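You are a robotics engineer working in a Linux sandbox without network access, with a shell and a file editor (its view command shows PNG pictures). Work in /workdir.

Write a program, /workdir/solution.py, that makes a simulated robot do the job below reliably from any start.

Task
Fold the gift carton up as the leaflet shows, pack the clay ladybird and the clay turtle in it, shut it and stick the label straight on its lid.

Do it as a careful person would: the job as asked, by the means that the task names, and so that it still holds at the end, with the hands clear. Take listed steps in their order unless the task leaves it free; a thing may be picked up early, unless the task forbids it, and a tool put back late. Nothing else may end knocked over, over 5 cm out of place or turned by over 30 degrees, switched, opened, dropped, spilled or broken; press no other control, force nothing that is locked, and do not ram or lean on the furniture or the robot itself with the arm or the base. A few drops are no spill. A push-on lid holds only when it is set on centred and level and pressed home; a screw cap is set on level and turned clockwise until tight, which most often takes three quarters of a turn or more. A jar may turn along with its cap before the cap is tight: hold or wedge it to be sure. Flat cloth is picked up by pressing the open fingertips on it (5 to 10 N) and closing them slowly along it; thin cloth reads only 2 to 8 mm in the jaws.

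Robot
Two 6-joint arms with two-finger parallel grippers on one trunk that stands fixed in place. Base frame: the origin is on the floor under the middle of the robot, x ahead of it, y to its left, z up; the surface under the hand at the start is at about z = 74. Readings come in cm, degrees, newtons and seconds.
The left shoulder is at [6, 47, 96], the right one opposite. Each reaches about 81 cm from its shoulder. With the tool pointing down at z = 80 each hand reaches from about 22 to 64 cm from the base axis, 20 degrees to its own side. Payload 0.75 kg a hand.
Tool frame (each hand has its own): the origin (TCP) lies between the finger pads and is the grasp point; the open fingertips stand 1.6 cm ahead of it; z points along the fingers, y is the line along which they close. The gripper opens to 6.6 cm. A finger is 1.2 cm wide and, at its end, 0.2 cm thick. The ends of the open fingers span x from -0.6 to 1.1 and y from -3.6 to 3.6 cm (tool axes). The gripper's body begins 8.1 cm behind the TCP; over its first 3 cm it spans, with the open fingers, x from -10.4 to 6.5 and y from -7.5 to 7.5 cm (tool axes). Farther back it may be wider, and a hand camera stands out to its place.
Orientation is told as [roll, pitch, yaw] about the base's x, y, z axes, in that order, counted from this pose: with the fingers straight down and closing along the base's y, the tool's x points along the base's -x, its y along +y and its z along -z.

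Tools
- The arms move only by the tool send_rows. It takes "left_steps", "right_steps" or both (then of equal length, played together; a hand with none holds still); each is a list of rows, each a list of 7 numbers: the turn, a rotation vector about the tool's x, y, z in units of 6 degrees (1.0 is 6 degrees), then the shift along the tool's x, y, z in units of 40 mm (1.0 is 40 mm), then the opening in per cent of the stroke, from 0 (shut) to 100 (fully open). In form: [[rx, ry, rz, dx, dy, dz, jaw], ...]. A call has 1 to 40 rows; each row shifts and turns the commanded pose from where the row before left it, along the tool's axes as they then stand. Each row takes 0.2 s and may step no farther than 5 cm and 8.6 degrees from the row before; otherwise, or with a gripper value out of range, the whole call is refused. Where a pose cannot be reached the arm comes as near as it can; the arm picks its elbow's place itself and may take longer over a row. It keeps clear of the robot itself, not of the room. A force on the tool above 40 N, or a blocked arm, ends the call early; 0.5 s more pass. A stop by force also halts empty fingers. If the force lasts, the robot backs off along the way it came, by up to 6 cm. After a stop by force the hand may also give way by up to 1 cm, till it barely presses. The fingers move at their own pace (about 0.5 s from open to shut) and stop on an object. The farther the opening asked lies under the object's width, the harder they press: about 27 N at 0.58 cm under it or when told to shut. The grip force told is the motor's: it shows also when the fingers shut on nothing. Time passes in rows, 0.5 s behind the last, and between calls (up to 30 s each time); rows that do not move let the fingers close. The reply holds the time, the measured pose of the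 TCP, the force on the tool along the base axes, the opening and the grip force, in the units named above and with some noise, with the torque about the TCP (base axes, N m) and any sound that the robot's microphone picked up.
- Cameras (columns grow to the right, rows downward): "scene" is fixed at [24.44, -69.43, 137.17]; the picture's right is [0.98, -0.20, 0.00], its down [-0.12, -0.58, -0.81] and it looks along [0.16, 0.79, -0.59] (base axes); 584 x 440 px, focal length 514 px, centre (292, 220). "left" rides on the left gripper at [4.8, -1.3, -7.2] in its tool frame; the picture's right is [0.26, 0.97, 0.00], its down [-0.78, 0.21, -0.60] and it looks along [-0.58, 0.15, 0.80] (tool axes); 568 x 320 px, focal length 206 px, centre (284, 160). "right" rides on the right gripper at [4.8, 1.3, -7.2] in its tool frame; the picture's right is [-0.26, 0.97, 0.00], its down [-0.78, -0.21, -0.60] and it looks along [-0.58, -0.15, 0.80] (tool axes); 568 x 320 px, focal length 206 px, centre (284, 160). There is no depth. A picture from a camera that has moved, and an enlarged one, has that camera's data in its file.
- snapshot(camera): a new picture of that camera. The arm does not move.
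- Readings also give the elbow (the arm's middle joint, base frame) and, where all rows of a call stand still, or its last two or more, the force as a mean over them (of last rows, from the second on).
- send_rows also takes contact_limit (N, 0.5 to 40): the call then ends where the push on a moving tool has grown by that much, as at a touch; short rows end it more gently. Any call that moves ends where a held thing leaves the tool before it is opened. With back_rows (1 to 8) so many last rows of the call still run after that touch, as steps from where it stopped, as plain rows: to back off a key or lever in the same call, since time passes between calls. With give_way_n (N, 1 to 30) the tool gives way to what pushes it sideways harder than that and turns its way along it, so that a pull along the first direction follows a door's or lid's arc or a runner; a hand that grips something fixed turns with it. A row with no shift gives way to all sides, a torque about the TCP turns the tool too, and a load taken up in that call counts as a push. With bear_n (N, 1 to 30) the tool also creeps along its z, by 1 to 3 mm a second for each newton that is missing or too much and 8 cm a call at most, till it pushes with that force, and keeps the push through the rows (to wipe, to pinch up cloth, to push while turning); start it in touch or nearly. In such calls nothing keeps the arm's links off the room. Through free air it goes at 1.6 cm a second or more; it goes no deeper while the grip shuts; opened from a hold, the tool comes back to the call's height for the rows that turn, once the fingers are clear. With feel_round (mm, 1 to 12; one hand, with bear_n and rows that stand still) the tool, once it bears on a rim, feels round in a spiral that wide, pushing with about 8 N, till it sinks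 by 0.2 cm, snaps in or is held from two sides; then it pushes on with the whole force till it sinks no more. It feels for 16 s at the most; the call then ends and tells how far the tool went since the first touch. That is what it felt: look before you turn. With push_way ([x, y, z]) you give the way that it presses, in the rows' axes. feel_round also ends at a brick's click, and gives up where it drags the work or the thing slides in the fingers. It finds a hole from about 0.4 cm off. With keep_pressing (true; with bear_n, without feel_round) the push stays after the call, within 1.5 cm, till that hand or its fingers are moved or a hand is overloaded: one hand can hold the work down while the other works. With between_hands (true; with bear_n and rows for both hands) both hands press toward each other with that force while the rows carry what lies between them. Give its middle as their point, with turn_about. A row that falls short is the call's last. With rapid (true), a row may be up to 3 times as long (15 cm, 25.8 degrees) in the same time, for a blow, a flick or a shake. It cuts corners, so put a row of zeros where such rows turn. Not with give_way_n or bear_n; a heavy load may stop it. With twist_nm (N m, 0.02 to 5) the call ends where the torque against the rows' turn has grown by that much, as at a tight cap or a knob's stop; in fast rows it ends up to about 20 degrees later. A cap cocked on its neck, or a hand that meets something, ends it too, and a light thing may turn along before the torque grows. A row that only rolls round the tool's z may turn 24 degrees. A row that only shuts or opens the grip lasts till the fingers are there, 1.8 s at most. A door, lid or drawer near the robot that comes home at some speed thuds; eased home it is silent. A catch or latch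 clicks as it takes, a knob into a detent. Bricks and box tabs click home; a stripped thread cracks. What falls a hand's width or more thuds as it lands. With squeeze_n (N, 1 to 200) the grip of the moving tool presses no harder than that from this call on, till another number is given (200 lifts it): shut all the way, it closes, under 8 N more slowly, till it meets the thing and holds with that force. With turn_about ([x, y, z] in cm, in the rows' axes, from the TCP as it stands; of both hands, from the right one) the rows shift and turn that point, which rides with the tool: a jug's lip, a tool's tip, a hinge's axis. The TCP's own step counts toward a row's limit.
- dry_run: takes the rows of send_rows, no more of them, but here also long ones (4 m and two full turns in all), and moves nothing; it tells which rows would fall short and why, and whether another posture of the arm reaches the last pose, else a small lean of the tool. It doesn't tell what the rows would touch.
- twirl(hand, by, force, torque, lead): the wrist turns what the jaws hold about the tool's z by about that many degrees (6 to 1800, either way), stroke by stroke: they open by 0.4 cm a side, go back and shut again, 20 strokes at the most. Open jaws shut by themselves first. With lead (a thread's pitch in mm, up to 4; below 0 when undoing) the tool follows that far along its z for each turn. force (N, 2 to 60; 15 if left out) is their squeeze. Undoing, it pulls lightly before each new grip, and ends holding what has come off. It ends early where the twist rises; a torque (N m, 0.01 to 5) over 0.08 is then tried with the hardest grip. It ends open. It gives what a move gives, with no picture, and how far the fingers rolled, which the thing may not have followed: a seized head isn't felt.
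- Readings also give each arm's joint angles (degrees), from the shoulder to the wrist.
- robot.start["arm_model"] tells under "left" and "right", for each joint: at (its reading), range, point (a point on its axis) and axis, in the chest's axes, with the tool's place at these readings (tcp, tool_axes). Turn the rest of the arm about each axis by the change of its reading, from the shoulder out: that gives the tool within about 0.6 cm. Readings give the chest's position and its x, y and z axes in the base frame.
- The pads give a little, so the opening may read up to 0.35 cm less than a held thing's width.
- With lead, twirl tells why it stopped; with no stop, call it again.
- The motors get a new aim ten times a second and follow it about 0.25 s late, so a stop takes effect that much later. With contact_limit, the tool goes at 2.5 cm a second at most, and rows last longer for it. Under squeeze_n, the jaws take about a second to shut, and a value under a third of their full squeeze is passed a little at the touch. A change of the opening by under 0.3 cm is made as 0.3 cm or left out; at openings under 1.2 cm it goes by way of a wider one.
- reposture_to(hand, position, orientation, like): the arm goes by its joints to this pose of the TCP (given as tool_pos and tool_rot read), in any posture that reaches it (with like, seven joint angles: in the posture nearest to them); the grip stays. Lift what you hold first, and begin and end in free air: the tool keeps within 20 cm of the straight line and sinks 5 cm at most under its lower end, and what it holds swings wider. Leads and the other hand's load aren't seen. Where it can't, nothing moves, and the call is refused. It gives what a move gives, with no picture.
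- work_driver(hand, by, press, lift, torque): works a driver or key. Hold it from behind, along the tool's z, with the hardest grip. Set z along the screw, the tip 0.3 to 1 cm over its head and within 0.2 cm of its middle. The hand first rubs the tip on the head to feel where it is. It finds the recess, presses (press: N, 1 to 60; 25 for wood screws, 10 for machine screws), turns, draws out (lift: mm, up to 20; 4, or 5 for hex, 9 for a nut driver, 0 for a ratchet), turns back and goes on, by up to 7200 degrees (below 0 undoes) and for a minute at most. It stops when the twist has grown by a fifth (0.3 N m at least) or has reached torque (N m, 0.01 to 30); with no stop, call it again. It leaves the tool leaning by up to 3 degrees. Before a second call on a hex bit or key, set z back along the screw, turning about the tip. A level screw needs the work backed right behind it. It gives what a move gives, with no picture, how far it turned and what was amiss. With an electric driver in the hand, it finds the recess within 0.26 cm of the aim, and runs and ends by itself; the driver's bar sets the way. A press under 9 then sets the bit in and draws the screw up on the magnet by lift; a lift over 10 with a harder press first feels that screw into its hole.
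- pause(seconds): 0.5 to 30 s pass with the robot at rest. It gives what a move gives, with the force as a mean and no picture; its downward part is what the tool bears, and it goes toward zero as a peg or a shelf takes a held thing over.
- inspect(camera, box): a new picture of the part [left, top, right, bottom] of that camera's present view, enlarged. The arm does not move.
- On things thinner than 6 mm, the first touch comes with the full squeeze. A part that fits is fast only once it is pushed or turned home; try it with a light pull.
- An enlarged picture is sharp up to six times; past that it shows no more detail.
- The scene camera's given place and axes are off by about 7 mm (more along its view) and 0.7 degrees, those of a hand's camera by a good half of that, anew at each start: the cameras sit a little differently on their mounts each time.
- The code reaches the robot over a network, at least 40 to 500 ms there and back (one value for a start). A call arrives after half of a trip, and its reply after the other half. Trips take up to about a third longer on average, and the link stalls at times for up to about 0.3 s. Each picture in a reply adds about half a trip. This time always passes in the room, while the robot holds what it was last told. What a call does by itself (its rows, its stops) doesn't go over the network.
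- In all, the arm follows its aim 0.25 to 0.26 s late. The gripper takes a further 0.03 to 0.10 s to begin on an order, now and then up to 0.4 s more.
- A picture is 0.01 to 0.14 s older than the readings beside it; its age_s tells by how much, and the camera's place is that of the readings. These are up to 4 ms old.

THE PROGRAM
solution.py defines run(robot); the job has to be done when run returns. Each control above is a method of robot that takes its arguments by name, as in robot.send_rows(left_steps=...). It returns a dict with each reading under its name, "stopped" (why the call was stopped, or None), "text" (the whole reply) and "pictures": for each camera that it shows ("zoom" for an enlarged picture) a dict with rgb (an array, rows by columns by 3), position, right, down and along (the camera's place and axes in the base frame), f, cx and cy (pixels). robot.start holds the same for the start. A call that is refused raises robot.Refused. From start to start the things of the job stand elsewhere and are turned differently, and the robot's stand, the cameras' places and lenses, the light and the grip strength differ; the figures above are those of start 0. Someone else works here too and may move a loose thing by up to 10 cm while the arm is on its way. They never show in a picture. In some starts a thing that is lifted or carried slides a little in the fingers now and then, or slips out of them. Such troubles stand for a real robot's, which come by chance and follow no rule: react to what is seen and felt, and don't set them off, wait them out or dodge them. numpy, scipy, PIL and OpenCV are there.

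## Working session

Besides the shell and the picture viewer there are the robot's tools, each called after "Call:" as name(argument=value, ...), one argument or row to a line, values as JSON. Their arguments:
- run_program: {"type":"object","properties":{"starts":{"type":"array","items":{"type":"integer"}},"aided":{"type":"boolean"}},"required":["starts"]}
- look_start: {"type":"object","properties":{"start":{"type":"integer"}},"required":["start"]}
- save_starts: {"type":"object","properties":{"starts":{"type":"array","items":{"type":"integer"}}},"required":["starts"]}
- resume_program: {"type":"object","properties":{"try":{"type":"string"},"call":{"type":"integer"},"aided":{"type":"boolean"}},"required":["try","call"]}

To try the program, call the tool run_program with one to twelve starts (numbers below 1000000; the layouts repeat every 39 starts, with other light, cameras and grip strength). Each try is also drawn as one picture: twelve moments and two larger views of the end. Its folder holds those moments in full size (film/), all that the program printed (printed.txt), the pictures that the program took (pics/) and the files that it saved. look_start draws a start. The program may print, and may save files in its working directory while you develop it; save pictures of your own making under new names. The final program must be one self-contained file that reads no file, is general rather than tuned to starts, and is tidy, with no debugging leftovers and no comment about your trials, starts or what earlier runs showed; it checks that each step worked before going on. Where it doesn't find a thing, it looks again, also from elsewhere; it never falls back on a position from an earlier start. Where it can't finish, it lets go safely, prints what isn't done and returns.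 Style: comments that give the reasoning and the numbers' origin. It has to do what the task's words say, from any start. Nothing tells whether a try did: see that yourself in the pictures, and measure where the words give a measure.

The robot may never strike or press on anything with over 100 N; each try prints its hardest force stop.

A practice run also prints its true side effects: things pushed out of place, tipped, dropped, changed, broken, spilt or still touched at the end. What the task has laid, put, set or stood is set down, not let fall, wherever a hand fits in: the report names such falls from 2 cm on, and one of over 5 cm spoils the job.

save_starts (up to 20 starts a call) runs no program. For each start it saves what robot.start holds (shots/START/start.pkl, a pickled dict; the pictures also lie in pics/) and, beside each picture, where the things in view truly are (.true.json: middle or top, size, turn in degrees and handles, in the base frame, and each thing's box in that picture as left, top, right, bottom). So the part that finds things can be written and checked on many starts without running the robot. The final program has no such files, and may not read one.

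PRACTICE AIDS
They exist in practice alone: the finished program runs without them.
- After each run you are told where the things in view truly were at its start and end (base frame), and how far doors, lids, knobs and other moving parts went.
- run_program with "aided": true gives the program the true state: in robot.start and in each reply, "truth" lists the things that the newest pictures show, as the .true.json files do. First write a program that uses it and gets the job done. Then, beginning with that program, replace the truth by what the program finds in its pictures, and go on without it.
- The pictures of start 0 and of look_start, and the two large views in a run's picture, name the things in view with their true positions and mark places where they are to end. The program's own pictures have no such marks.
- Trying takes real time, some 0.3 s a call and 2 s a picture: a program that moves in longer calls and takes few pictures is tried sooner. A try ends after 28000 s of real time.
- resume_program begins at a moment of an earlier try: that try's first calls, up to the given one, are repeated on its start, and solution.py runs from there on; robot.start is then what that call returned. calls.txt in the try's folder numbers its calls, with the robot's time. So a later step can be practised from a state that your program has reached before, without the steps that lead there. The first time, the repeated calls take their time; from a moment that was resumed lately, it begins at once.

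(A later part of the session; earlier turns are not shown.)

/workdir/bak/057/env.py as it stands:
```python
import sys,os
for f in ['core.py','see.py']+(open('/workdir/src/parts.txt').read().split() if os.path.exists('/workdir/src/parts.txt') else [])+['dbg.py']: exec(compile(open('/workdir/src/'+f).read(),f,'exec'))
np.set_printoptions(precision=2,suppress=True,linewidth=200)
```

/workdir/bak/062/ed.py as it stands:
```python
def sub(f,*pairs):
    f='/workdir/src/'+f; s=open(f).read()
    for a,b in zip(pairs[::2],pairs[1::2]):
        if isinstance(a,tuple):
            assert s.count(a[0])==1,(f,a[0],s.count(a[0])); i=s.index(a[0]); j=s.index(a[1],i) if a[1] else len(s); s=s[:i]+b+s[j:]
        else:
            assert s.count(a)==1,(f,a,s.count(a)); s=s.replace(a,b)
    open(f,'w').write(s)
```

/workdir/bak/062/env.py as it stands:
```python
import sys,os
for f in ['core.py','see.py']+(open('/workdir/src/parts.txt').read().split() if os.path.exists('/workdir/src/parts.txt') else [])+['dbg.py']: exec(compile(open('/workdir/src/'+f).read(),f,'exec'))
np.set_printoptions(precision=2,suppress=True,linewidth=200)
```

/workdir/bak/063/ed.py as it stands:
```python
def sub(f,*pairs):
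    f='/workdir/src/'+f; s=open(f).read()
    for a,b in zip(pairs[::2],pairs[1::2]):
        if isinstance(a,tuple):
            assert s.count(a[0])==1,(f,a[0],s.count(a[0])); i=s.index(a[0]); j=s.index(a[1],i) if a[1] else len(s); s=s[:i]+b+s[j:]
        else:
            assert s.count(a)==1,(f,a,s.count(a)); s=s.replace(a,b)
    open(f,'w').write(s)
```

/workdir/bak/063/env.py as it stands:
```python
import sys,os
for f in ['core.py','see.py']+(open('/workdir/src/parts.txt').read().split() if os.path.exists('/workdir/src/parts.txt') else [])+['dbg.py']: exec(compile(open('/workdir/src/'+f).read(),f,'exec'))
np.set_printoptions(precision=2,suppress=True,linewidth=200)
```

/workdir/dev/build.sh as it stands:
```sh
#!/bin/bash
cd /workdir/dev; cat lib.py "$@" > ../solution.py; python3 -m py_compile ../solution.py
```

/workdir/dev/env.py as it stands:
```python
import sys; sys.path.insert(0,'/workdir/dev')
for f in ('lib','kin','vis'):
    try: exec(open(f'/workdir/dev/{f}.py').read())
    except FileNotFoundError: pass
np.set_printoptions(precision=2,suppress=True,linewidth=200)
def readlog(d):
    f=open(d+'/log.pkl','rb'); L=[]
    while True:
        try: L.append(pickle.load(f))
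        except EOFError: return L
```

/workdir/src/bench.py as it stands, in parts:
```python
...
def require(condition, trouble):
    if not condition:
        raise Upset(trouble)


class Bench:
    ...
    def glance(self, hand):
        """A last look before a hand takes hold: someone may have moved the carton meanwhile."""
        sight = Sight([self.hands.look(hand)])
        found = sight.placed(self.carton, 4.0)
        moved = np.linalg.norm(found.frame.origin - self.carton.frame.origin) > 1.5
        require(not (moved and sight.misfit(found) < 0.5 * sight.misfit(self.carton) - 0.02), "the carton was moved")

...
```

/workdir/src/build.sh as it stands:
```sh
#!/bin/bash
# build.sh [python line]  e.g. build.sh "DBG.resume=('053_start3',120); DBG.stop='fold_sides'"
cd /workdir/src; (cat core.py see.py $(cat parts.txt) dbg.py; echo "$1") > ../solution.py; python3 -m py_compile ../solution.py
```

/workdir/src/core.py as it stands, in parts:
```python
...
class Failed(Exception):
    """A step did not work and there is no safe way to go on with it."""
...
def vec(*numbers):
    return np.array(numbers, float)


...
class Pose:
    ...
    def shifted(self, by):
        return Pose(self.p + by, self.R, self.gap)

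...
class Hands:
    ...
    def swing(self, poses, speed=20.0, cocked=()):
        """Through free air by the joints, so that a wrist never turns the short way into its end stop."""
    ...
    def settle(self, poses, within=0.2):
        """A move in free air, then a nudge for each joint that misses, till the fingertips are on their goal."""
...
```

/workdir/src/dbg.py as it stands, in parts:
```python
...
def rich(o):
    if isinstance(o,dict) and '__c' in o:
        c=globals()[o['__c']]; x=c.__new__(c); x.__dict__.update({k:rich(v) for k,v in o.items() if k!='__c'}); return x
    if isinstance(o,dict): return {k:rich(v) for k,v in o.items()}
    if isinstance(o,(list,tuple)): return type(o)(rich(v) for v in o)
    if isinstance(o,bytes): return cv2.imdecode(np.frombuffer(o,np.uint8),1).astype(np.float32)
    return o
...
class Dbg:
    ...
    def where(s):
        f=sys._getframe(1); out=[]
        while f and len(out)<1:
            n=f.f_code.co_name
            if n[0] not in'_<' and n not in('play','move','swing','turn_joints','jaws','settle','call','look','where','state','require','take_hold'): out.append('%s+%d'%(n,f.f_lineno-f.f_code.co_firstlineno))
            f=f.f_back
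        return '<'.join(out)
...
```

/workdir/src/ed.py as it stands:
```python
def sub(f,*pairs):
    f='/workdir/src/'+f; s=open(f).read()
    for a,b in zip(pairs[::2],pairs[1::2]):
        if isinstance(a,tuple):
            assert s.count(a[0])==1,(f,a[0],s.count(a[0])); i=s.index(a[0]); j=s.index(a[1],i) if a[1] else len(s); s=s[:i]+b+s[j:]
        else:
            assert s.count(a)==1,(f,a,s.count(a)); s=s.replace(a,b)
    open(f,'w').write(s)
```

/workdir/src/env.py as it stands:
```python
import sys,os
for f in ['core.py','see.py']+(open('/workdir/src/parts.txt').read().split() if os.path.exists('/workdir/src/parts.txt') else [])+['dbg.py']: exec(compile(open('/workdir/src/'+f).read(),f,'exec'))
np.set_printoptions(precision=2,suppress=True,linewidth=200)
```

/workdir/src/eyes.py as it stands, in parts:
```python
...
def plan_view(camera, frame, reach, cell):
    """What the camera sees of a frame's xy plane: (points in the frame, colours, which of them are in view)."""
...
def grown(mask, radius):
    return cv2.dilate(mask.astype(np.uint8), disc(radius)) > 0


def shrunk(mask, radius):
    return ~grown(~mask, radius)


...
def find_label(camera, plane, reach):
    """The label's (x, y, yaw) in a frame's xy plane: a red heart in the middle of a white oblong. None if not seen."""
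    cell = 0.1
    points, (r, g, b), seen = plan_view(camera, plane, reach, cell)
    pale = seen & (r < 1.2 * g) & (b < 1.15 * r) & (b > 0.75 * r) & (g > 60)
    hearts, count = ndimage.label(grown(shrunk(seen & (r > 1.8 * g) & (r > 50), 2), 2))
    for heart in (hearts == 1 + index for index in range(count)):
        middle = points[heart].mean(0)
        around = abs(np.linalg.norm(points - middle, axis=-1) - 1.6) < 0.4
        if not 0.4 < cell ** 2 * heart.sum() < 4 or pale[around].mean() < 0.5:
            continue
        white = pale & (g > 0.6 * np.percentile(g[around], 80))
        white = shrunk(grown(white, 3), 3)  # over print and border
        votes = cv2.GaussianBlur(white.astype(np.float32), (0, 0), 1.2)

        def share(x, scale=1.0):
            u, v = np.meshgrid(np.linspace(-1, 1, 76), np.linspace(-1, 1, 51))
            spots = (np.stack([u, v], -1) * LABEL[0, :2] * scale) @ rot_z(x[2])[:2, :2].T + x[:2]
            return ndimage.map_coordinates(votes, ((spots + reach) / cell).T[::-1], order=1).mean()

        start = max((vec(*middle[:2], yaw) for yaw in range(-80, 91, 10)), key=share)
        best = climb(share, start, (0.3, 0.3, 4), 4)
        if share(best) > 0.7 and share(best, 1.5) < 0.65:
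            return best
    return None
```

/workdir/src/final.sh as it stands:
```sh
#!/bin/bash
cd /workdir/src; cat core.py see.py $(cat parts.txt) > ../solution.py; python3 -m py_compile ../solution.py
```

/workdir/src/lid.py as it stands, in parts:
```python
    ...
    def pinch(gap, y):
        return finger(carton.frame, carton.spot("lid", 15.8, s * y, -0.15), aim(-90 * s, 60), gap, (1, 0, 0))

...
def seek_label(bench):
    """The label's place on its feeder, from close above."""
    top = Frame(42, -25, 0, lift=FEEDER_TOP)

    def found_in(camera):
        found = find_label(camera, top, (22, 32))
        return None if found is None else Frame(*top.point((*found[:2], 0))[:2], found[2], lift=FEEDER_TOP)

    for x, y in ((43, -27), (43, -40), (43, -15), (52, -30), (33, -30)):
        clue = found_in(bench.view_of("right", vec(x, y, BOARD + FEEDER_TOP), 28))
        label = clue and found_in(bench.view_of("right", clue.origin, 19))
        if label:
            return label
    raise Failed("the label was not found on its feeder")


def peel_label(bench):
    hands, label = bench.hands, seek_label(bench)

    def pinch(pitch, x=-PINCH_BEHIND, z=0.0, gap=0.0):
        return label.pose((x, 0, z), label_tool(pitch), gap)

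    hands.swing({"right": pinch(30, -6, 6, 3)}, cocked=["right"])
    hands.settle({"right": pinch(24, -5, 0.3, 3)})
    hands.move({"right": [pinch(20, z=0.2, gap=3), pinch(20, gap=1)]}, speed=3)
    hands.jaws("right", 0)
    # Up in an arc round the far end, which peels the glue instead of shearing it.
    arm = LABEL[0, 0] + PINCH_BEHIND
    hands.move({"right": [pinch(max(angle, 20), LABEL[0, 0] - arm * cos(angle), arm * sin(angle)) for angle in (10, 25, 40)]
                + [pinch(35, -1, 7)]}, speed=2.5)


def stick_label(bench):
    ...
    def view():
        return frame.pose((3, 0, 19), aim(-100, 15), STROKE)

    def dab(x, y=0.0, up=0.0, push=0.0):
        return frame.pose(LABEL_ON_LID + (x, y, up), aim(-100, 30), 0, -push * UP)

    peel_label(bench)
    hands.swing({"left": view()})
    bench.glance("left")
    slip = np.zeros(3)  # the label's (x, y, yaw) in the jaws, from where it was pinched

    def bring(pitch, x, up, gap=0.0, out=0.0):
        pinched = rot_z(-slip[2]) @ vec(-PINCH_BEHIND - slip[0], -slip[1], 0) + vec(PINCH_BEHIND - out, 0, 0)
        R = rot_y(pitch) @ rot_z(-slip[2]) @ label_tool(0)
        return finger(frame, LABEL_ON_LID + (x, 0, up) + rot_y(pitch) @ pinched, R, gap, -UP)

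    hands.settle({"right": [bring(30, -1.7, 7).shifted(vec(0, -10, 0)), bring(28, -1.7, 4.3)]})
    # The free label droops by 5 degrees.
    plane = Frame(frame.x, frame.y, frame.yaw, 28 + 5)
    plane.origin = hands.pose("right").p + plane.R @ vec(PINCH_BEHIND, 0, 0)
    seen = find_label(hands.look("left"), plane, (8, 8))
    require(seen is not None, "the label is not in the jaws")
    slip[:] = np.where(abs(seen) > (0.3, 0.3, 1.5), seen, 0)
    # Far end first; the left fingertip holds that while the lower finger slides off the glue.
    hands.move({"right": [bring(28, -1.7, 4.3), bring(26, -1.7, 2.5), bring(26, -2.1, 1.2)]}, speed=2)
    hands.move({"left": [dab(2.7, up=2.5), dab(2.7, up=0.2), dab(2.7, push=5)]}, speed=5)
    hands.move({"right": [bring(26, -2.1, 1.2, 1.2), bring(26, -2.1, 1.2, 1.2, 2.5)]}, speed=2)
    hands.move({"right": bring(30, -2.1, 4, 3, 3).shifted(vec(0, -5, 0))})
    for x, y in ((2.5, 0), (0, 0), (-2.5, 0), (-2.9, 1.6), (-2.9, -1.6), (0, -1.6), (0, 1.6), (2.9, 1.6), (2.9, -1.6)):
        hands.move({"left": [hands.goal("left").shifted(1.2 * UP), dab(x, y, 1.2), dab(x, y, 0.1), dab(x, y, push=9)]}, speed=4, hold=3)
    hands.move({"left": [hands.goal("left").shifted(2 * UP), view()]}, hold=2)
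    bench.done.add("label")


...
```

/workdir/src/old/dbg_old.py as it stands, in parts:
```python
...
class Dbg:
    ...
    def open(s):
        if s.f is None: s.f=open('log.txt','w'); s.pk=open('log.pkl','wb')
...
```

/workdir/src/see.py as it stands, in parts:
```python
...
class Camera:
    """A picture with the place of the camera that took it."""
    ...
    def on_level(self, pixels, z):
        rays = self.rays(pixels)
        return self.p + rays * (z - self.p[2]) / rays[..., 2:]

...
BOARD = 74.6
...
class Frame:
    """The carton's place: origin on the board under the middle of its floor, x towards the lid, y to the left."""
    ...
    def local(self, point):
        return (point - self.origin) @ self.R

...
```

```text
truly, parts that move: gift carton left inner wall turns from 90 (shut) to 0 (open) degrees: -0 at the start, -0.4 to 109 on the way, 84.8 at the end; gift carton left wall top turns from 90 (shut) to 0 (open) degrees: -0 at the start, -0.7 to 98.7 on the way, 94.4 at the end; gift carton left back ear turns from 90 (shut) to 0 (open) degrees: 0 at the start, -5.3 to 172 on the way, 89.4 at the end; gift carton right back ear turns from 90 (shut) to 0 (open) degrees: 0 at the start, 0 to 172 on the way, 90 at the end; gift carton right wall top turns from 90 (shut) to 0 (open) degrees: -0 at the start, -0 to 95.4 on the way, 93.7 at the end; gift carton right outer wall turns from 90 (shut) to 0 (open) degrees: 0 at the start, -5 to 91.9 on the way, 89.6 at the end; gift carton left outer wall turns from 90 (shut) to 0 (open) degrees: 0 at the start, -2.1 to 90.5 on the way, 89.6 at the end; gift carton right inner wall turns from 90 (shut) to 0 (open) degrees: -0 at the start, -0 to 110.4 on the way, 85.6 at the end
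Done.

start 51: the program ran to its end; ended at 1005 s after 371 calls; force stops 0; side effects: none; picture: runs/064_start51/film.png
truly, at the start (base frame, cm): gift carton middle [28.4, 8.7, 74.7], turned -90.0 degrees; clay ladybird middle [38.4, 26.8, 75.5], turned -87.0 degrees; clay turtle middle [47.8, 38.8, 75.5], turned 72.0 degrees; label middle [39.1, -23.2, 82.1], turned -90.0 degrees; gift carton right back ear middle [36.2, -1.4, 74.7], turned to 0.0 degrees (shut 90.0, open 0.0); gift carton right outer wall middle [28.5, -2.6, 74.7], turned to 0.0 degrees (shut 90.0, open 0.0); gift carton right wall top middle [28.5, -5.9, 74.7], turned to -0.0 degrees (shut 90.0, open 0.0); gift carton right inner wall middle [28.5, -9.1, 74.7], turned to -0.0 degrees (shut 90.0, open 0.0); gift carton right lid wing middle [44.0, -0.6, 74.7], turned to 0.0 degrees (shut 90.0, open 0.0); gift carton back wall middle [36.3, 8.8, 74.7], turned to -0.0 degrees (shut 90.0, open 0.0); blue craft board middle [35.9, 8.7, 74.3], turned -90.0 degrees; gift carton right front ear middle [20.8, -1.4, 74.7], turned to -0.0 degrees (shut 90.0, open 0.0); gift carton lid middle [44.0, 8.8, 74.7], turned to -0.0 degrees (shut 90.0, open 0.0); gift carton front wall middle [20.6, 8.7, 74.7], turned to 0.0 degrees (shut 90.0, open 0.0); label feeder middle [43.6, -23.2, 78.3], turned -90.0 degrees; gift carton tuck flap middle [51.3, 8.8, 74.7], turned to -0.0 degrees (shut 90.0, open 0.0)
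truly, at the end (base frame, cm): gift carton inside top [38.5, 10.9, 74.9], turned -81.0 degrees; label middle [38.3, 8.7, 80.6], turned -81.0 degrees; gift carton lid middle [38.1, 10.8, 80.4], turned to 91.5 degrees (shut 90.0, open 0.0); gift carton left wall top middle [36.8, 18.7, 80.6], turned to 92.4 degrees (shut 90.0, open 0.0); gift carton right wall top middle [39.4, 2.9, 80.6], turned to 93.8 degrees (shut 90.0, open 0.0); gift carton back wall middle [42.9, 11.6, 77.7], turned to 91.3 degrees (shut 90.0, open 0.0); gift carton right lid wing middle [39.3, 4.1, 78.3], turned to 101.0 degrees (shut 90.0, open 0.0); gift carton front wall middle [33.2, 10.0, 77.7], turned to 89.1 degrees (shut 90.0, open 0.0); gift carton left inner wall middle [36.9, 18.3, 77.8], turned to 86.9 degrees (shut 90.0, open 0.0); gift carton right inner wall middle [39.3, 3.3, 77.7], turned to 85.5 degrees (shut 90.0, open 0.0); gift carton left outer wall middle [36.8, 19.0, 77.7], turned to 89.5 degrees (shut 90.0, open 0.0); gift carton right outer wall middle [39.4, 2.6, 77.7], turned to 89.6 degrees (shut 90.0, open 0.0); blue craft board middle [35.9, 8.8, 74.3], turned -90.0 degrees; label feeder middle [43.6, -23.2, 78.3], turned -90.0 degrees; leaflet middle [70.4, 6.1, 87.3], turned -90.0 degrees
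truly, parts that move: gift carton right back ear turns from 90 (shut) to 0 (open) degrees: 0 at the start, -4.5 to 172 on the way, 89.4 at the end; gift carton right outer wall turns from 90 (shut) to 0 (open) degrees: 0 at the start, -5 to 90.6 on the way, 89.6 at the end; gift carton right wall top turns from 90 (shut) to 0 (open) degrees: -0 at the start, -0 to 95.7 on the way, 93.8 at the end; gift carton right inner wall turns from 90 (shut) to 0 (open) degrees: -0 at the start, -0 to 110 on the way, 85.5 at the end; gift carton right lid wing turns from 90 (shut) to 0 (open) degrees: 0 at the start, -3.7 to 172 on the way, 101 at the end; gift carton back wall turns from 90 (shut) to 0 (open) degrees: -0 at the start, -0 to 137.8 on the way, 91.3 at the end; gift carton right front ear turns from 90 (shut) to 0 (open) degrees: -0 at the start, -1.3 to 172 on the way, 89.4 at the end; gift carton lid turns from 90 (shut) to 0 (open) degrees: -0 at the start, -10.1 to 91.5 on the way, 91.5 at the end
Done.

start 53: the program ran to its end; ended at 886 s after 360 calls; force stops 0; side effects: none; picture: runs/064_start53/film.png
truly, at the start (base frame, cm): gift carton middle [34.0, 3.0, 74.7], turned -90.0 degrees; clay ladybird middle [34.9, 42.2, 75.5], turned -45.0 degrees; gift carton inside top [34.4, 3.0, 74.9], turned -90.0 degrees; clay turtle middle [45.7, 24.5, 75.5], turned 156.0 degrees; label middle [44.5, -29.0, 82.1], turned -90.0 degrees; gift carton right outer wall middle [34.0, -8.3, 74.7], turned to 0.0 degrees (shut 90.0, open 0.0); gift carton right wall top middle [34.0, -11.6, 74.7], turned to -0.0 degrees (shut 90.0, open 0.0); gift carton right inner wall middle [34.0, -14.8, 74.7], turned to -0.0 degrees (shut 90.0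, open 0.0); gift carton right back ear middle [41.7, -7.1, 74.7], turned to 0.0 degrees (shut 90.0, open 0.0); gift carton right front ear middle [26.3, -7.1, 74.7], turned to -0.0 degrees (shut 90.0, open 0.0); gift carton left inner wall middle [34.0, 20.8, 74.7], turned to -0.0 degrees (shut 90.0, open 0.0); gift carton left wall top middle [34.0, 17.6, 74.7], turned to -0.0 degrees (shut 90.0, open 0.0); gift carton left back ear middle [41.7, 13.1, 74.7], turned to 0.0 degrees (shut 90.0, open 0.0); gift carton back wall middle [41.9, 3.0, 74.7], turned to -0.0 degrees (shut 90.0, open 0.0); gift carton front wall middle [26.2, 3.0, 74.7], turned to 0.0 degrees (shut 90.0, open 0.0); gift carton left outer wall middle [34.0, 14.3, 74.7], turned to 0.0 degrees (shut 90.0, open 0.0)
truly, at the end (base frame, cm): gift carton inside top [38.5, 5.8, 74.9], turned -80.0 degrees; label middle [38.5, 3.7, 80.6], turned -80.0 degrees; gift carton lid middle [38.1, 5.8, 80.4], turned to 91.5 degrees (shut 90.0, open 0.0); gift carton right wall top middle [39.5, -2.2, 80.6], turned to 94.0 degrees (shut 90.0, open 0.0); gift carton left wall top middle [36.7, 13.6, 80.6], turned to 93.9 degrees (shut 90.0, open 0.0); gift carton back wall middle [42.9, 6.6, 77.7], turned to 91.3 degrees (shut 90.0, open 0.0); gift carton right lid wing middle [39.4, -1.0, 78.3], turned to 99.8 degrees (shut 90.0, open 0.0); gift carton tuck flap middle [33.5, 4.9, 77.6], turned to 88.1 degrees (shut 90.0, open 0.0); gift carton front wall middle [33.2, 4.9, 77.7], turned to 89.2 degrees (shut 90.0, open 0.0); gift carton right inner wall middle [39.4, -1.8, 77.7], turned to 85.2 degrees (shut 90.0, open 0.0); gift carton left inner wall middle [36.8, 13.3, 77.7], turned to 85.4 degrees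 (shut 90.0, open 0.0); gift carton right outer wall middle [39.5, -2.5, 77.7], turned to 89.6 degrees (shut 90.0, open 0.0); blue craft board middle [41.4, 3.0, 74.3], turned -90.0 degrees; label feeder middle [49.1, -29.0, 78.3], turned -90.0 degrees; leaflet middle [74.8, 1.6, 87.3], turned -91.0 degrees
truly, parts that move: gift carton right outer wall turns from 90 (shut) to 0 (open) degrees: 0 at the start, -4.8 to 90.4 on the way, 89.6 at the end; gift carton right wall top turns from 90 (shut) to 0 (open) degrees: -0 at the start, -0 to 95.7 on the way, 94 at the end; gift carton right inner wall turns from 90 (shut) to 0 (open) degrees: -0 at the start, -0 to 110 on the way, 85.2 at the end; gift carton right back ear turns from 90 (shut) to 0 (open) degrees: 0 at the start, -4.5 to 172 on the way, 90 at the end; gift carton right front ear turns from 90 (shut) to 0 (open) degrees: -0 at the start, -1.3 to 172 on the way, 89.7 at the end; gift carton left inner wall turns from 90 (shut) to 0 (open) degrees: -0 at the start, -0.6 to 109.7 on the way, 85.4 at the end; gift carton left wall top turns from 90 (shut) to 0 (open) degrees: -0 at the start, -0.9 to 98.8 on the way, 93.9 at the end; gift carton left back ear turns from 90 (shut) to 0 (open) degrees: 0 at the start, -1.3 to 172 on the way, 89.4 at the end
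Done.

start 54: the program ran to its end; ended at 960 s after 369 calls; force stops 0; side effects: none; picture: runs/064_start54/film.png
truly, at the start (base frame, cm): gift carton middle [28.8, -5.2, 74.7], turned -90.0 degrees; clay ladybird middle [31.1, 19.8, 75.5], turned 59.0 degrees; gift carton inside top [29.2, -5.2, 74.9], turned -90.0 degrees; clay turtle middle [49.0, 25.5, 75.5], turned 128.0 degrees; label middle [39.4, -37.2, 82.1], turned -90.0 degrees; gift carton left inner wall middle [28.8, 12.6, 74.7], turned to -0.0 degrees (shut 90.0, open 0.0); gift carton left wall top middle [28.8, 9.4, 74.7], turned to -0.0 degrees (shut 90.0, open 0.0); gift carton right back ear middle [36.5, -15.3, 74.7], turned to 0.0 degrees (shut 90.0, open 0.0); gift carton right wall top middle [28.8, -19.8, 74.7], turned to -0.0 degrees (shut 90.0, open 0.0); gift carton right inner wall middle [28.9, -23.0, 74.7], turned to -0.0 degrees (shut 90.0, open 0.0); gift carton left outer wall middle [28.8, 6.1, 74.7], turned to 0.0 degrees (shut 90.0, open 0.0); gift carton right outer wall middle [28.8, -16.5, 74.7], turned to 0.0 degrees (shut 90.0, open 0.0); gift carton left back ear middle [36.5, 5.0, 74.7], turned to 0.0 degrees (shut 90.0, open 0.0); gift carton right lid wing middle [44.4, -14.5, 74.7], turned to 0.0 degrees (shut 90.0, open 0.0); label feeder middle [44.0, -37.1, 78.3], turned -90.0 degrees; gift carton left front ear middle [21.1, 4.9, 74.7], turned to -0.0 degrees (shut 90.0, open 0.0)
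truly, at the end (base frame, cm): gift carton inside top [39.6, 5.5, 74.9], turned -80.0 degrees; label middle [39.5, 3.7, 80.6], turned -81.0 degrees; gift carton lid middle [39.2, 5.5, 80.4], turned to 91.5 degrees (shut 90.0, open 0.0); gift carton left wall top middle [37.8, 13.3, 80.6], turned to 94.3 degrees (shut 90.0, open 0.0); gift carton right wall top middle [40.5, -2.5, 80.6], turned to 93.9 degrees (shut 90.0, open 0.0); gift carton back wall middle [43.9, 6.3, 77.7], turned to 91.3 degrees (shut 90.0, open 0.0); gift carton right lid wing middle [40.5, -1.2, 78.3], turned to 101.7 degrees (shut 90.0, open 0.0); gift carton left lid wing middle [38.1, 12.2, 78.3], turned to 100.5 degrees (shut 90.0, open 0.0); gift carton tuck flap middle [34.6, 4.7, 77.6], turned to 88.0 degrees (shut 90.0, open 0.0); gift carton front wall middle [34.3, 4.6, 77.7], turned to 89.2 degrees (shut 90.0, open 0.0); gift carton left inner wall middle [37.9, 13.0, 77.7], turned to 85.0 degrees (shut 90.0, open 0.0); gift carton right inner wall middle [40.5, -2.1, 77.7], turned to 85.4 degrees (shut 90.0, open 0.0); gift carton left outer wall middle [37.7, 13.7, 77.7], turned to 89.6 degrees (shut 90.0, open 0.0); gift carton right outer wall middle [40.6, -2.8, 77.7], turned to 89.6 degrees (shut 90.0, open 0.0); blue craft board middle [36.2, -5.1, 74.3], turned -90.0 degrees; label feeder middle [44.0, -37.1, 78.3], turned -90.0 degrees
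truly, parts that move: gift carton left inner wall turns from 90 (shut) to 0 (open) degrees: -0 at the start, -0 to 109 on the way, 85 at the end; gift carton left wall top turns from 90 (shut) to 0 (open) degrees: -0 at the start, -0 to 98.4 on the way, 94.3 at the end; gift carton right back ear turns from 90 (shut) to 0 (open) degrees: 0 at the start, -1.6 to 172 on the way, 89.6 at the end; gift carton right wall top turns from 90 (shut) to 0 (open) degrees: -0 at the start, -0 to 95.5 on the way, 93.9 at the end; gift carton right inner wall turns from 90 (shut) to 0 (open) degrees: -0 at the start, -0 to 109.9 on the way, 85.4 at the end; gift carton left outer wall turns from 90 (shut) to 0 (open) degrees: 0 at the start, -0.6 to 90.3 on the way, 89.6 at the end; gift carton right outer wall turns from 90 (shut) to 0 (open) degrees: 0 at the start, -4.4 to 90.9 on the way, 89.6 at the end; gift carton left back ear turns from 90 (shut) to 0 (open) degrees: 0 at the start, -5.2 to 172 on the way, 89.4 at the end
Done.

start 55: the program ran to its end; ended at 896 s after 352 calls; force stops 0; side effects: none; picture: runs/064_start55/film.png
truly, at the start (base frame, cm): gift carton middle [33.7, 10.8, 74.7], turned -90.0 degrees; clay ladybird middle [44.2, 37.4, 75.5], turned 9.0 degrees; gift carton inside top [34.1, 10.8, 74.9], turned -90.0 degrees; clay turtle middle [31.7, 45.9, 75.5], turned -103.0 degrees; label middle [44.3, -21.2, 82.1], turned -90.0 degrees; gift carton right front ear middle [26.0, 0.6, 74.7], turned to -0.0 degrees (shut 90.0, open 0.0); gift carton right outer wall middle [33.7, -0.5, 74.7], turned to 0.0 degrees (shut 90.0, open 0.0); gift carton right wall top middle [33.8, -3.8, 74.7], turned to -0.0 degrees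 (shut 90.0, open 0.0); gift carton front wall middle [25.9, 10.7, 74.7], turned to 0.0 degrees (shut 90.0, open 0.0); gift carton right inner wall middle [33.8, -7.0, 74.7], turned to -0.0 degrees (shut 90.0, open 0.0); gift carton right back ear middle [41.4, 0.6, 74.7], turned to 0.0 degrees (shut 90.0, open 0.0); gift carton back wall middle [41.6, 10.8, 74.7], turned to -0.0 degrees (shut 90.0, open 0.0); blue craft board middle [41.2, 10.8, 74.3], turned -90.0 degrees; gift carton left inner wall middle [33.7, 28.5, 74.7], turned to -0.0 degrees (shut 90.0, open 0.0); gift carton left wall top middle [33.7, 25.3, 74.7], turned to -0.0 degrees (shut 90.0, open 0.0); gift carton left front ear middle [26.0, 20.9, 74.7], turned to -0.0 degrees (shut 90.0, open 0.0)
truly, at the end (base frame, cm): gift carton inside top [37.4, 12.8, 74.9], turned -78.0 degrees; label middle [37.1, 10.7, 80.6], turned -79.0 degrees; gift carton lid middle [37.0, 12.7, 80.4], turned to 91.5 degrees (shut 90.0, open 0.0); gift carton left wall top middle [35.3, 20.6, 80.6], turned to 94.1 degrees (shut 90.0, open 0.0); gift carton right wall top middle [38.7, 4.9, 80.6], turned to 94.0 degrees (shut 90.0, open 0.0); gift carton back wall middle [41.7, 13.7, 77.7], turned to 91.3 degrees (shut 90.0, open 0.0); gift carton right lid wing middle [38.5, 6.1, 78.3], turned to 100.6 degrees (shut 90.0, open 0.0); gift carton tuck flap middle [32.4, 11.8, 77.6], turned to 88.1 degrees (shut 90.0, open 0.0); gift carton front wall middle [32.1, 11.7, 77.7], turned to 89.1 degrees (shut 90.0, open 0.0); gift carton left inner wall middle [35.4, 20.2, 77.7], turned to 85.2 degrees (shut 90.0, open 0.0); gift carton right inner wall middle [38.6, 5.3, 77.7], turned to 85.3 degrees (shut 90.0, open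 0.0); gift carton left outer wall middle [35.2, 20.9, 77.7], turned to 89.6 degrees (shut 90.0, open 0.0); gift carton right outer wall middle [38.7, 4.6, 77.7], turned to 89.6 degrees (shut 90.0, open 0.0); blue craft board middle [41.1, 10.8, 74.3], turned -90.0 degrees; label feeder middle [48.8, -21.2, 78.3], turned -90.0 degrees; leaflet middle [75.7, 9.0, 87.3], turned -92.0 degrees
truly, parts that move: gift carton right front ear turns from 90 (shut) to 0 (open) degrees: -0 at the start, -1.3 to 172 on the way, 89.8 at the end; gift carton right outer wall turns from 90 (shut) to 0 (open) degrees: 0 at the start, -5.1 to 90.2 on the way, 89.6 at the end; gift carton right wall top turns from 90 (shut) to 0 (open) degrees: -0 at the start, -0 to 95.7 on the way, 94 at the end; gift carton front wall turns from 90 (shut) to 0 (open) degrees: 0 at the start, 0 to 137.3 on the way, 89.1 at the end; gift carton right inner wall turns from 90 (shut) to 0 (open) degrees: -0 at the start, -0 to 110 on the way, 85.3 at the end; gift carton right back ear turns from 90 (shut) to 0 (open) degrees: 0 at the start, 0 to 172 on the way, 89.5 at the end; gift carton back wall turns from 90 (shut) to 0 (open) degrees: -0 at the start, -0 to 135.2 on the way, 91.3 at the end; gift carton left inner wall turns from 90 (shut) to 0 (open) degrees: -0 at the start, -0 to 109.7 on the way, 85.2 at the end
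Done.
```

```bash
cd /workdir; mkdir -p bak/064; cp src/*.py solution.py bak/064/; tail -52 runs/064_start41/calls.txt | cut -c1-120 | head -24; ls runs/064_start41/pics | grep png | tail -22 | tr '\n' ' '; grep -n -i -E "stop|force|repost" runs/064_start47/calls.txt | cut -c1-160 | head -20
```

```text
322 836.2 s send_rows
323 839.0 s send_rows
324 839.1 s snapshot
325 843.7 s send_rows
326 845.2 s send_rows
327 845.3 s snapshot
328 846.9 s send_rows
329 847.1 s snapshot
330 848.4 s send_rows
331 848.6 s snapshot
332 850.0 s send_rows
333 851.2 s send_rows
334 852.5 s send_rows
335 853.8 s send_rows
336 855.0 s send_rows
337 857.1 s send_rows
338 860.2 s send_rows
339 862.7 s send_rows
340 862.9 s snapshot
341 863.1 s snapshot
342 867.1 s send_rows
343 867.2 s snapshot
344 869.2 s send_rows
345 869.4 s snapshot
336_left.png 337_right.png 339_left.png 367_left.png 368_right.png 371_right.png 374_right.png 376_right.png 378_right.png 388_left.png 389_right.png 391_right.png 393_right.png 402_left.png 405_left.png 411_left.png 412_right.png 414_right.png 416_right.png 418_right.png 420_right.png 422_right.png 1:1 0.8 s reposture_to
2:2 1.8 s reposture_to
50:50 98.5 s reposture_to
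71:71 150.7 s reposture_to
84:84 218.8 s reposture_to
85:85 220.3 s reposture_to
93:93 238.0 s reposture_to
106:106 278.6 s reposture_to
107:107 279.5 s reposture_to
111:111 294.1 s reposture_to
119:119 312.6 s reposture_to
131:131 352.5 s reposture_to
139:139 370.5 s reposture_to
160:160 434.1 s reposture_to
212:212 576.3 s reposture_to
213:213 577.3 s reposture_to
281:281 742.8 s reposture_to
294:294 788.4 s reposture_to
305:305 813.6 s reposture_to
320:320 862.0 s reposture_to
```

```bash
cd /workdir; cat dev/tile.py; P=runs/064_start41/pics; python3 dev/tile.py dev/v.png 2 1.4 $P/393_right.png $P/402_left.png $P/405_left.png $P/412_right.png; ls runs/064_start41; sed -n 195,225p runs/064_start47/calls.txt | tr '\n' ';'
```

```text
import sys, cv2, numpy as np, os
def tile(files, out, cols=3, scale=1.0):
    ims=[cv2.imread(f) for f in files]
    ims=[cv2.resize(i,None,fx=scale,fy=scale,interpolation=cv2.INTER_AREA if scale<1 else cv2.INTER_CUBIC) for i in ims]
    h=max(i.shape[0] for i in ims); w=max(i.shape[1] for i in ims)
    rows=(len(ims)+cols-1)//cols
    M=np.zeros((rows*h,cols*w,3),np.uint8)
    for k,i in enumerate(ims):
        r,c=divmod(k,cols); M[r*h:r*h+i.shape[0],c*w:c*w+i.shape[1]]=i
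        cv2.putText(M,os.path.basename(files[k])[:-4],(c*w+4,r*h+16),0,0.5,(0,255,255),1)
    cv2.imwrite(out,M)
if __name__=='__main__':
    tile(sys.argv[4:],sys.argv[1],int(sys.argv[2]),float(sys.argv[3]))
calls.txt
film
film.png
pics
printed.txt
solution.py
195 528.5 s send_rows;196 528.7 s snapshot;197 531.6 s send_rows;198 533.7 s send_rows;199 535.0 s send_rows;200 539.9 s send_rows;201 541.7 s send_rows;202 543.4 s send_rows;203 545.5 s send_rows;204 549.2 s send_rows;205 552.5 s send_rows;206 560.0 s send_rows;207 560.9 s send_rows;208 568.5 s send_rows;209 569.4 s send_rows;210 572.0 s send_rows;211 575.4 s send_rows;212 576.3 s reposture_to;213 577.3 s reposture_to;214 578.3 s send_rows;215 579.4 s send_rows;216 580.3 s send_rows;217 581.4 s send_rows;218 582.7 s send_rows;219 584.0 s send_rows;220 586.2 s send_rows;221 588.9 s send_rows;222 593.0 s send_rows;223 596.6 s send_rows;224 603.3 s send_rows;225 607.8 s send_rows;
```

View /workdir/dev/v.png

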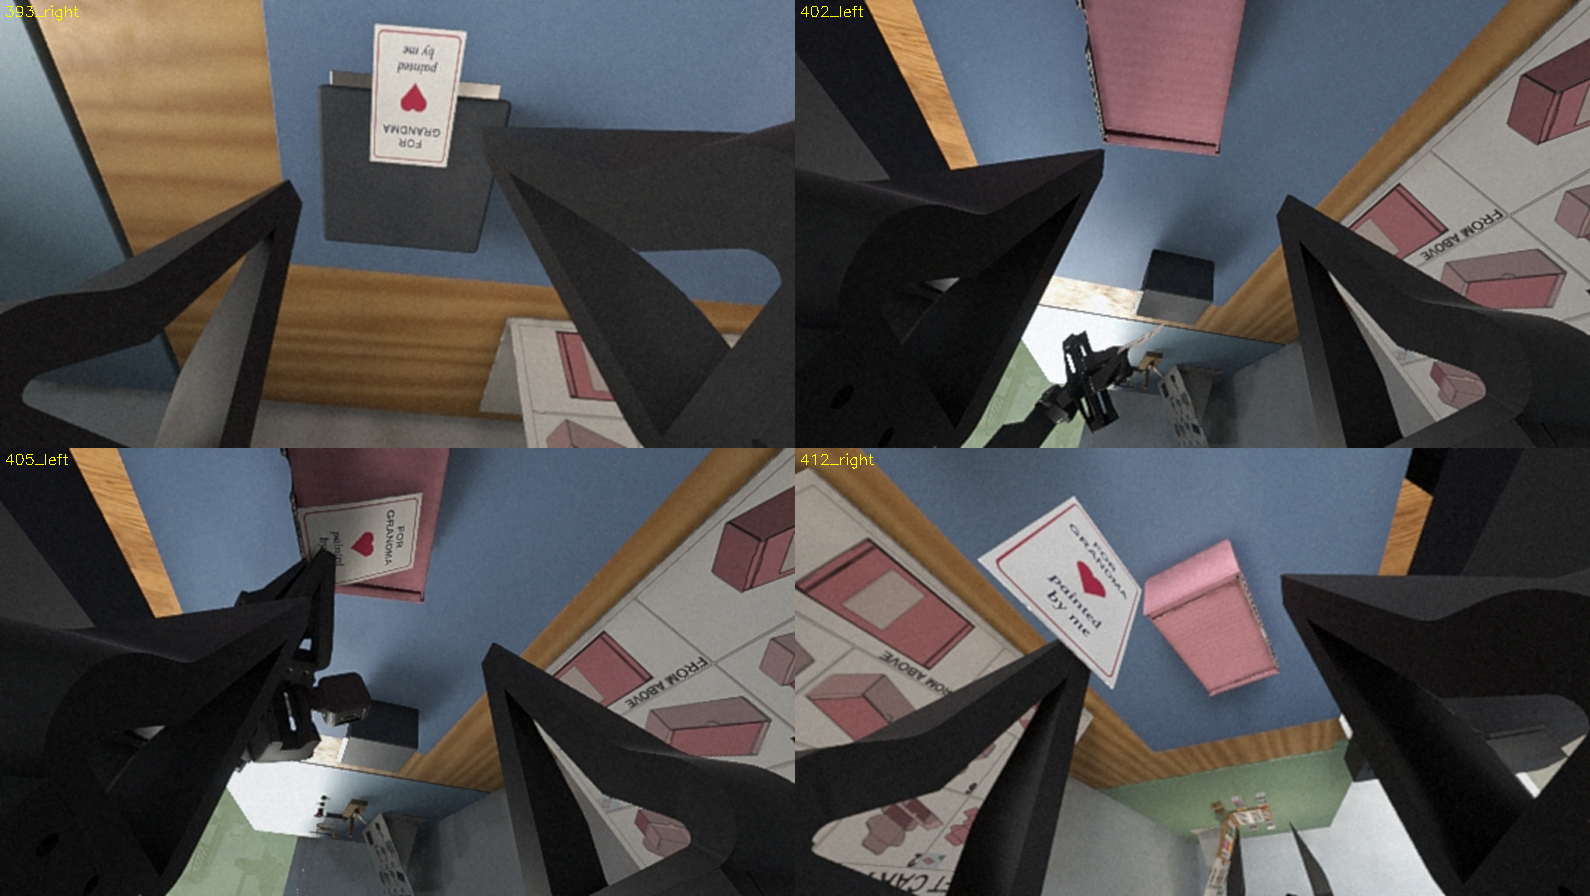

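```bash
cd /workdir; cat > dev/lab41.py <<'E'
import sys,json; sys.path.insert(0,'/workdir/src')
import env; from env import *
def load(f):
    j=json.load(open(f+'.json')); j['rgb']=cv2.imread(f+'.png')[:,:,::-1]; return Camera(j)
if __name__=='__main__':
    c=load('/workdir/runs/064_start41/pics/405_left')
    print(c.rgb[60:66,275:281].mean((0,1)), c.rgb[66:72,258:264].mean((0,1)), c.rgb[50:56,225:231].mean((0,1)), c.rgb[15:25,250:260].mean((0,1)), c.rgb[60:66,275:281].std((0,1)))
    o=c.on_level((260,68),BOARD+6+4.3); plane=Frame(o[0],o[1],10,33); plane.origin=o
    print(find_label(c,plane,(8,8)))
    pts,(r,g,b),seen=plan_view(c,plane,(8,8),.1)
    pale = seen & (r < 1.2 * g) & (b < 1.15 * r) & (b > 0.75 * r) & (g > 60)
    im=np.stack([b,g,r],-1).astype(np.uint8)*2
    cv2.imwrite('/workdir/dev/v.png',cv2.resize(np.hstack([im,np.dstack([pale*255]*3).astype(np.uint8),np.dstack([((r>1.8*g)&(r>50))*255]*3).astype(np.uint8)]),None,fx=2,fy=2))
E
python3 dev/lab41.py
```

```text
[131.11 126.86 122.31] [106.69  30.08  43.81] [81.58 80.5  78.06] [67.01 45.08 49.6 ] [31.5  30.99 30.19]
None
```

View /workdir/dev/v.png

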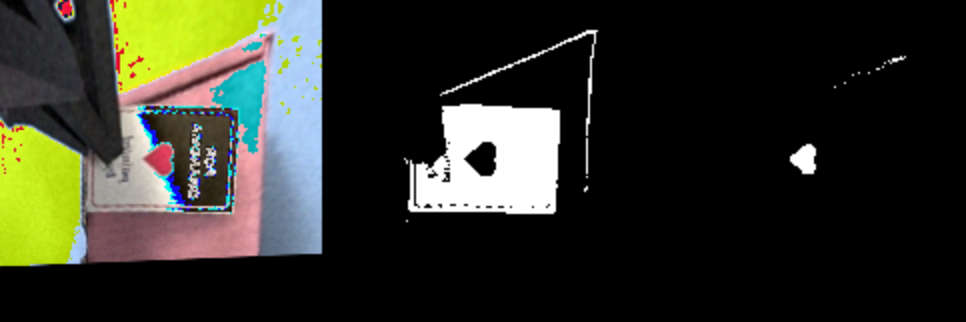

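```bash
cd /workdir; cat > dev/lab2.py <<'E'
import sys,glob; sys.path.insert(0,'/workdir/dev')
from lab41 import *
E={}
for f in sorted(glob.glob('/workdir/runs/'+sys.argv[1]+'/my/label_*.pkl')):
    d=rich(pickle.load(open(f,'rb'))); t=d['alltruth'].get('label'); r=find_label(d['camera'],d['plane'],d['reach'])
    if r is None: print('none',f[14:],d['where']); continue
    e=r-[*d['plane'].local(vec(*t['centre']))[:2],t.get('yaw',0)+90-d['plane'].yaw]; e[2]=(e[2]+90)%180-90
    E.setdefault(d['where'].split('+')[0],[]).append(e)
for k,e in E.items(): print(k,len(e),'mean',np.mean(e,0),'sd',np.std(e,0),'max',np.abs(e).max(0))
c=load('/workdir/runs/064_start41/pics/405_left'); o=c.on_level((260,68),BOARD+6+4.3); plane=Frame(o[0],o[1],10,33); plane.origin=o
print('41',find_label(c,plane,(8,8)))
E
python3 dev/lab2.py '06[23]*'; cd src; PYTHONPATH=.:$PYTHONPATH python3 - <<'E'
from ed import sub
sub('eyes.py','(b > 0.75 * r) & (g > 60)','(b > 0.75 * r) & (g > 35)','(r > 1.8 * g) & (r > 50)','(r > 1.8 * g) & (r > 30)',
('        white = pale & (g > 0.6','        def share'),'''        # Shade leaves the paper half of its brightness; the feeder and the fingers have under a third of it.
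        white = pale & (g > 0.4 * np.percentile(g[around], 80))
        white = shrunk(grown(white, 3), 3)  # over print and border
        votes = cv2.GaussianBlur(white.astype(np.float32), (0, 0), 1.2)

''')
E
cd ..; python3 dev/lab2.py '06[23]*'
```

```text
none 063_start13/my/label_328.pkl save+0
none 063_start13/my/label_330.pkl save+0
none 063_start17/my/label_316.pkl save+0
none 063_start17/my/label_318.pkl save+0
none 063_start20/my/label_314.pkl save+0
none 063_start20/my/label_316.pkl save+0
none 063_start4/my/label_344.pkl save+0
none 063_start4/my/label_346.pkl save+0
save 56 mean [-0.01  0.07 -0.05] sd [0.34 0.27 0.67] max [0.7  0.62 2.  ]
41 None
none 063_start13/my/label_328.pkl save+0
none 063_start13/my/label_330.pkl save+0
none 063_start17/my/label_316.pkl save+0
none 063_start17/my/label_318.pkl save+0
none 063_start20/my/label_314.pkl save+0
none 063_start20/my/label_316.pkl save+0
none 063_start4/my/label_344.pkl save+0
none 063_start4/my/label_346.pkl save+0
save 56 mean [-0.01  0.07 -0.04] sd [0.33 0.27 0.74] max [0.7  0.62 2.  ]
41 [ 0.06 -0.01  0.  ]
```

```bash
cd /workdir/src; PYTHONPATH=.:$PYTHONPATH python3 - <<'E'
from ed import sub
sub('lid.py','''"""The label's place on its feeder, from close above."""''','''"""The label's place on its feeder, from close above; None if it is not there."""''',
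'((43, -27), (43, -40), (43, -15), (52, -30), (33, -30))','((43, -27), (43, -18), (43, -36), (52, -22), (52, -33), (33, -27), (43, -45))',
'''    raise Failed("the label was not found on its feeder")
''','''    return None
''','''def peel_label(bench):
    hands, label = bench.hands, seek_label(bench)
''','''def peel_label(bench, label):
    hands = bench.hands
''','''                + [pinch(35, -1, 7)]}, speed=2.5)
''','''                + [pinch(35, -1, 7)]}, speed=2.5)
    bench.done.add("peeled")
''',
('''    peel_label(bench)
''','''    def bring'''),'',
'''    hands.settle({"right": [bring(30, -1.7, 7)''','''    slip = np.zeros(3)  # the label's (x, y, yaw) in the jaws, from where it was pinched
    on_feeder = seek_label(bench)
    if on_feeder:
        peel_label(bench, on_feeder)
    elif "peeled" in bench.done:  # its glue keeps it on the finger, also when the jaws open
        hands.swing({"right": bring(30, -1.7, 9).shifted(vec(0, -20, 0))}, cocked=["right"])
    else:
        raise Failed("the label was not found")
    hands.swing({"left": view()})
    bench.glance("left")
    hands.settle({"right": [bring(30, -1.7, 7)''',
('''    require(seen is not None, "the label is not in''','''    # Far end first'''),'''    require(seen is not None or not on_feeder, "the label is not in the jaws")
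    if seen is not None:
        slip[:] = np.where(abs(seen) > (0.3, 0.3, 1.5), seen, 0)  # less than that is the picture's error
''','''    bench.done.add("label")
''','')
E
./build.sh; grep -n '"label"' *.py | head
```

```text
(no output)
```

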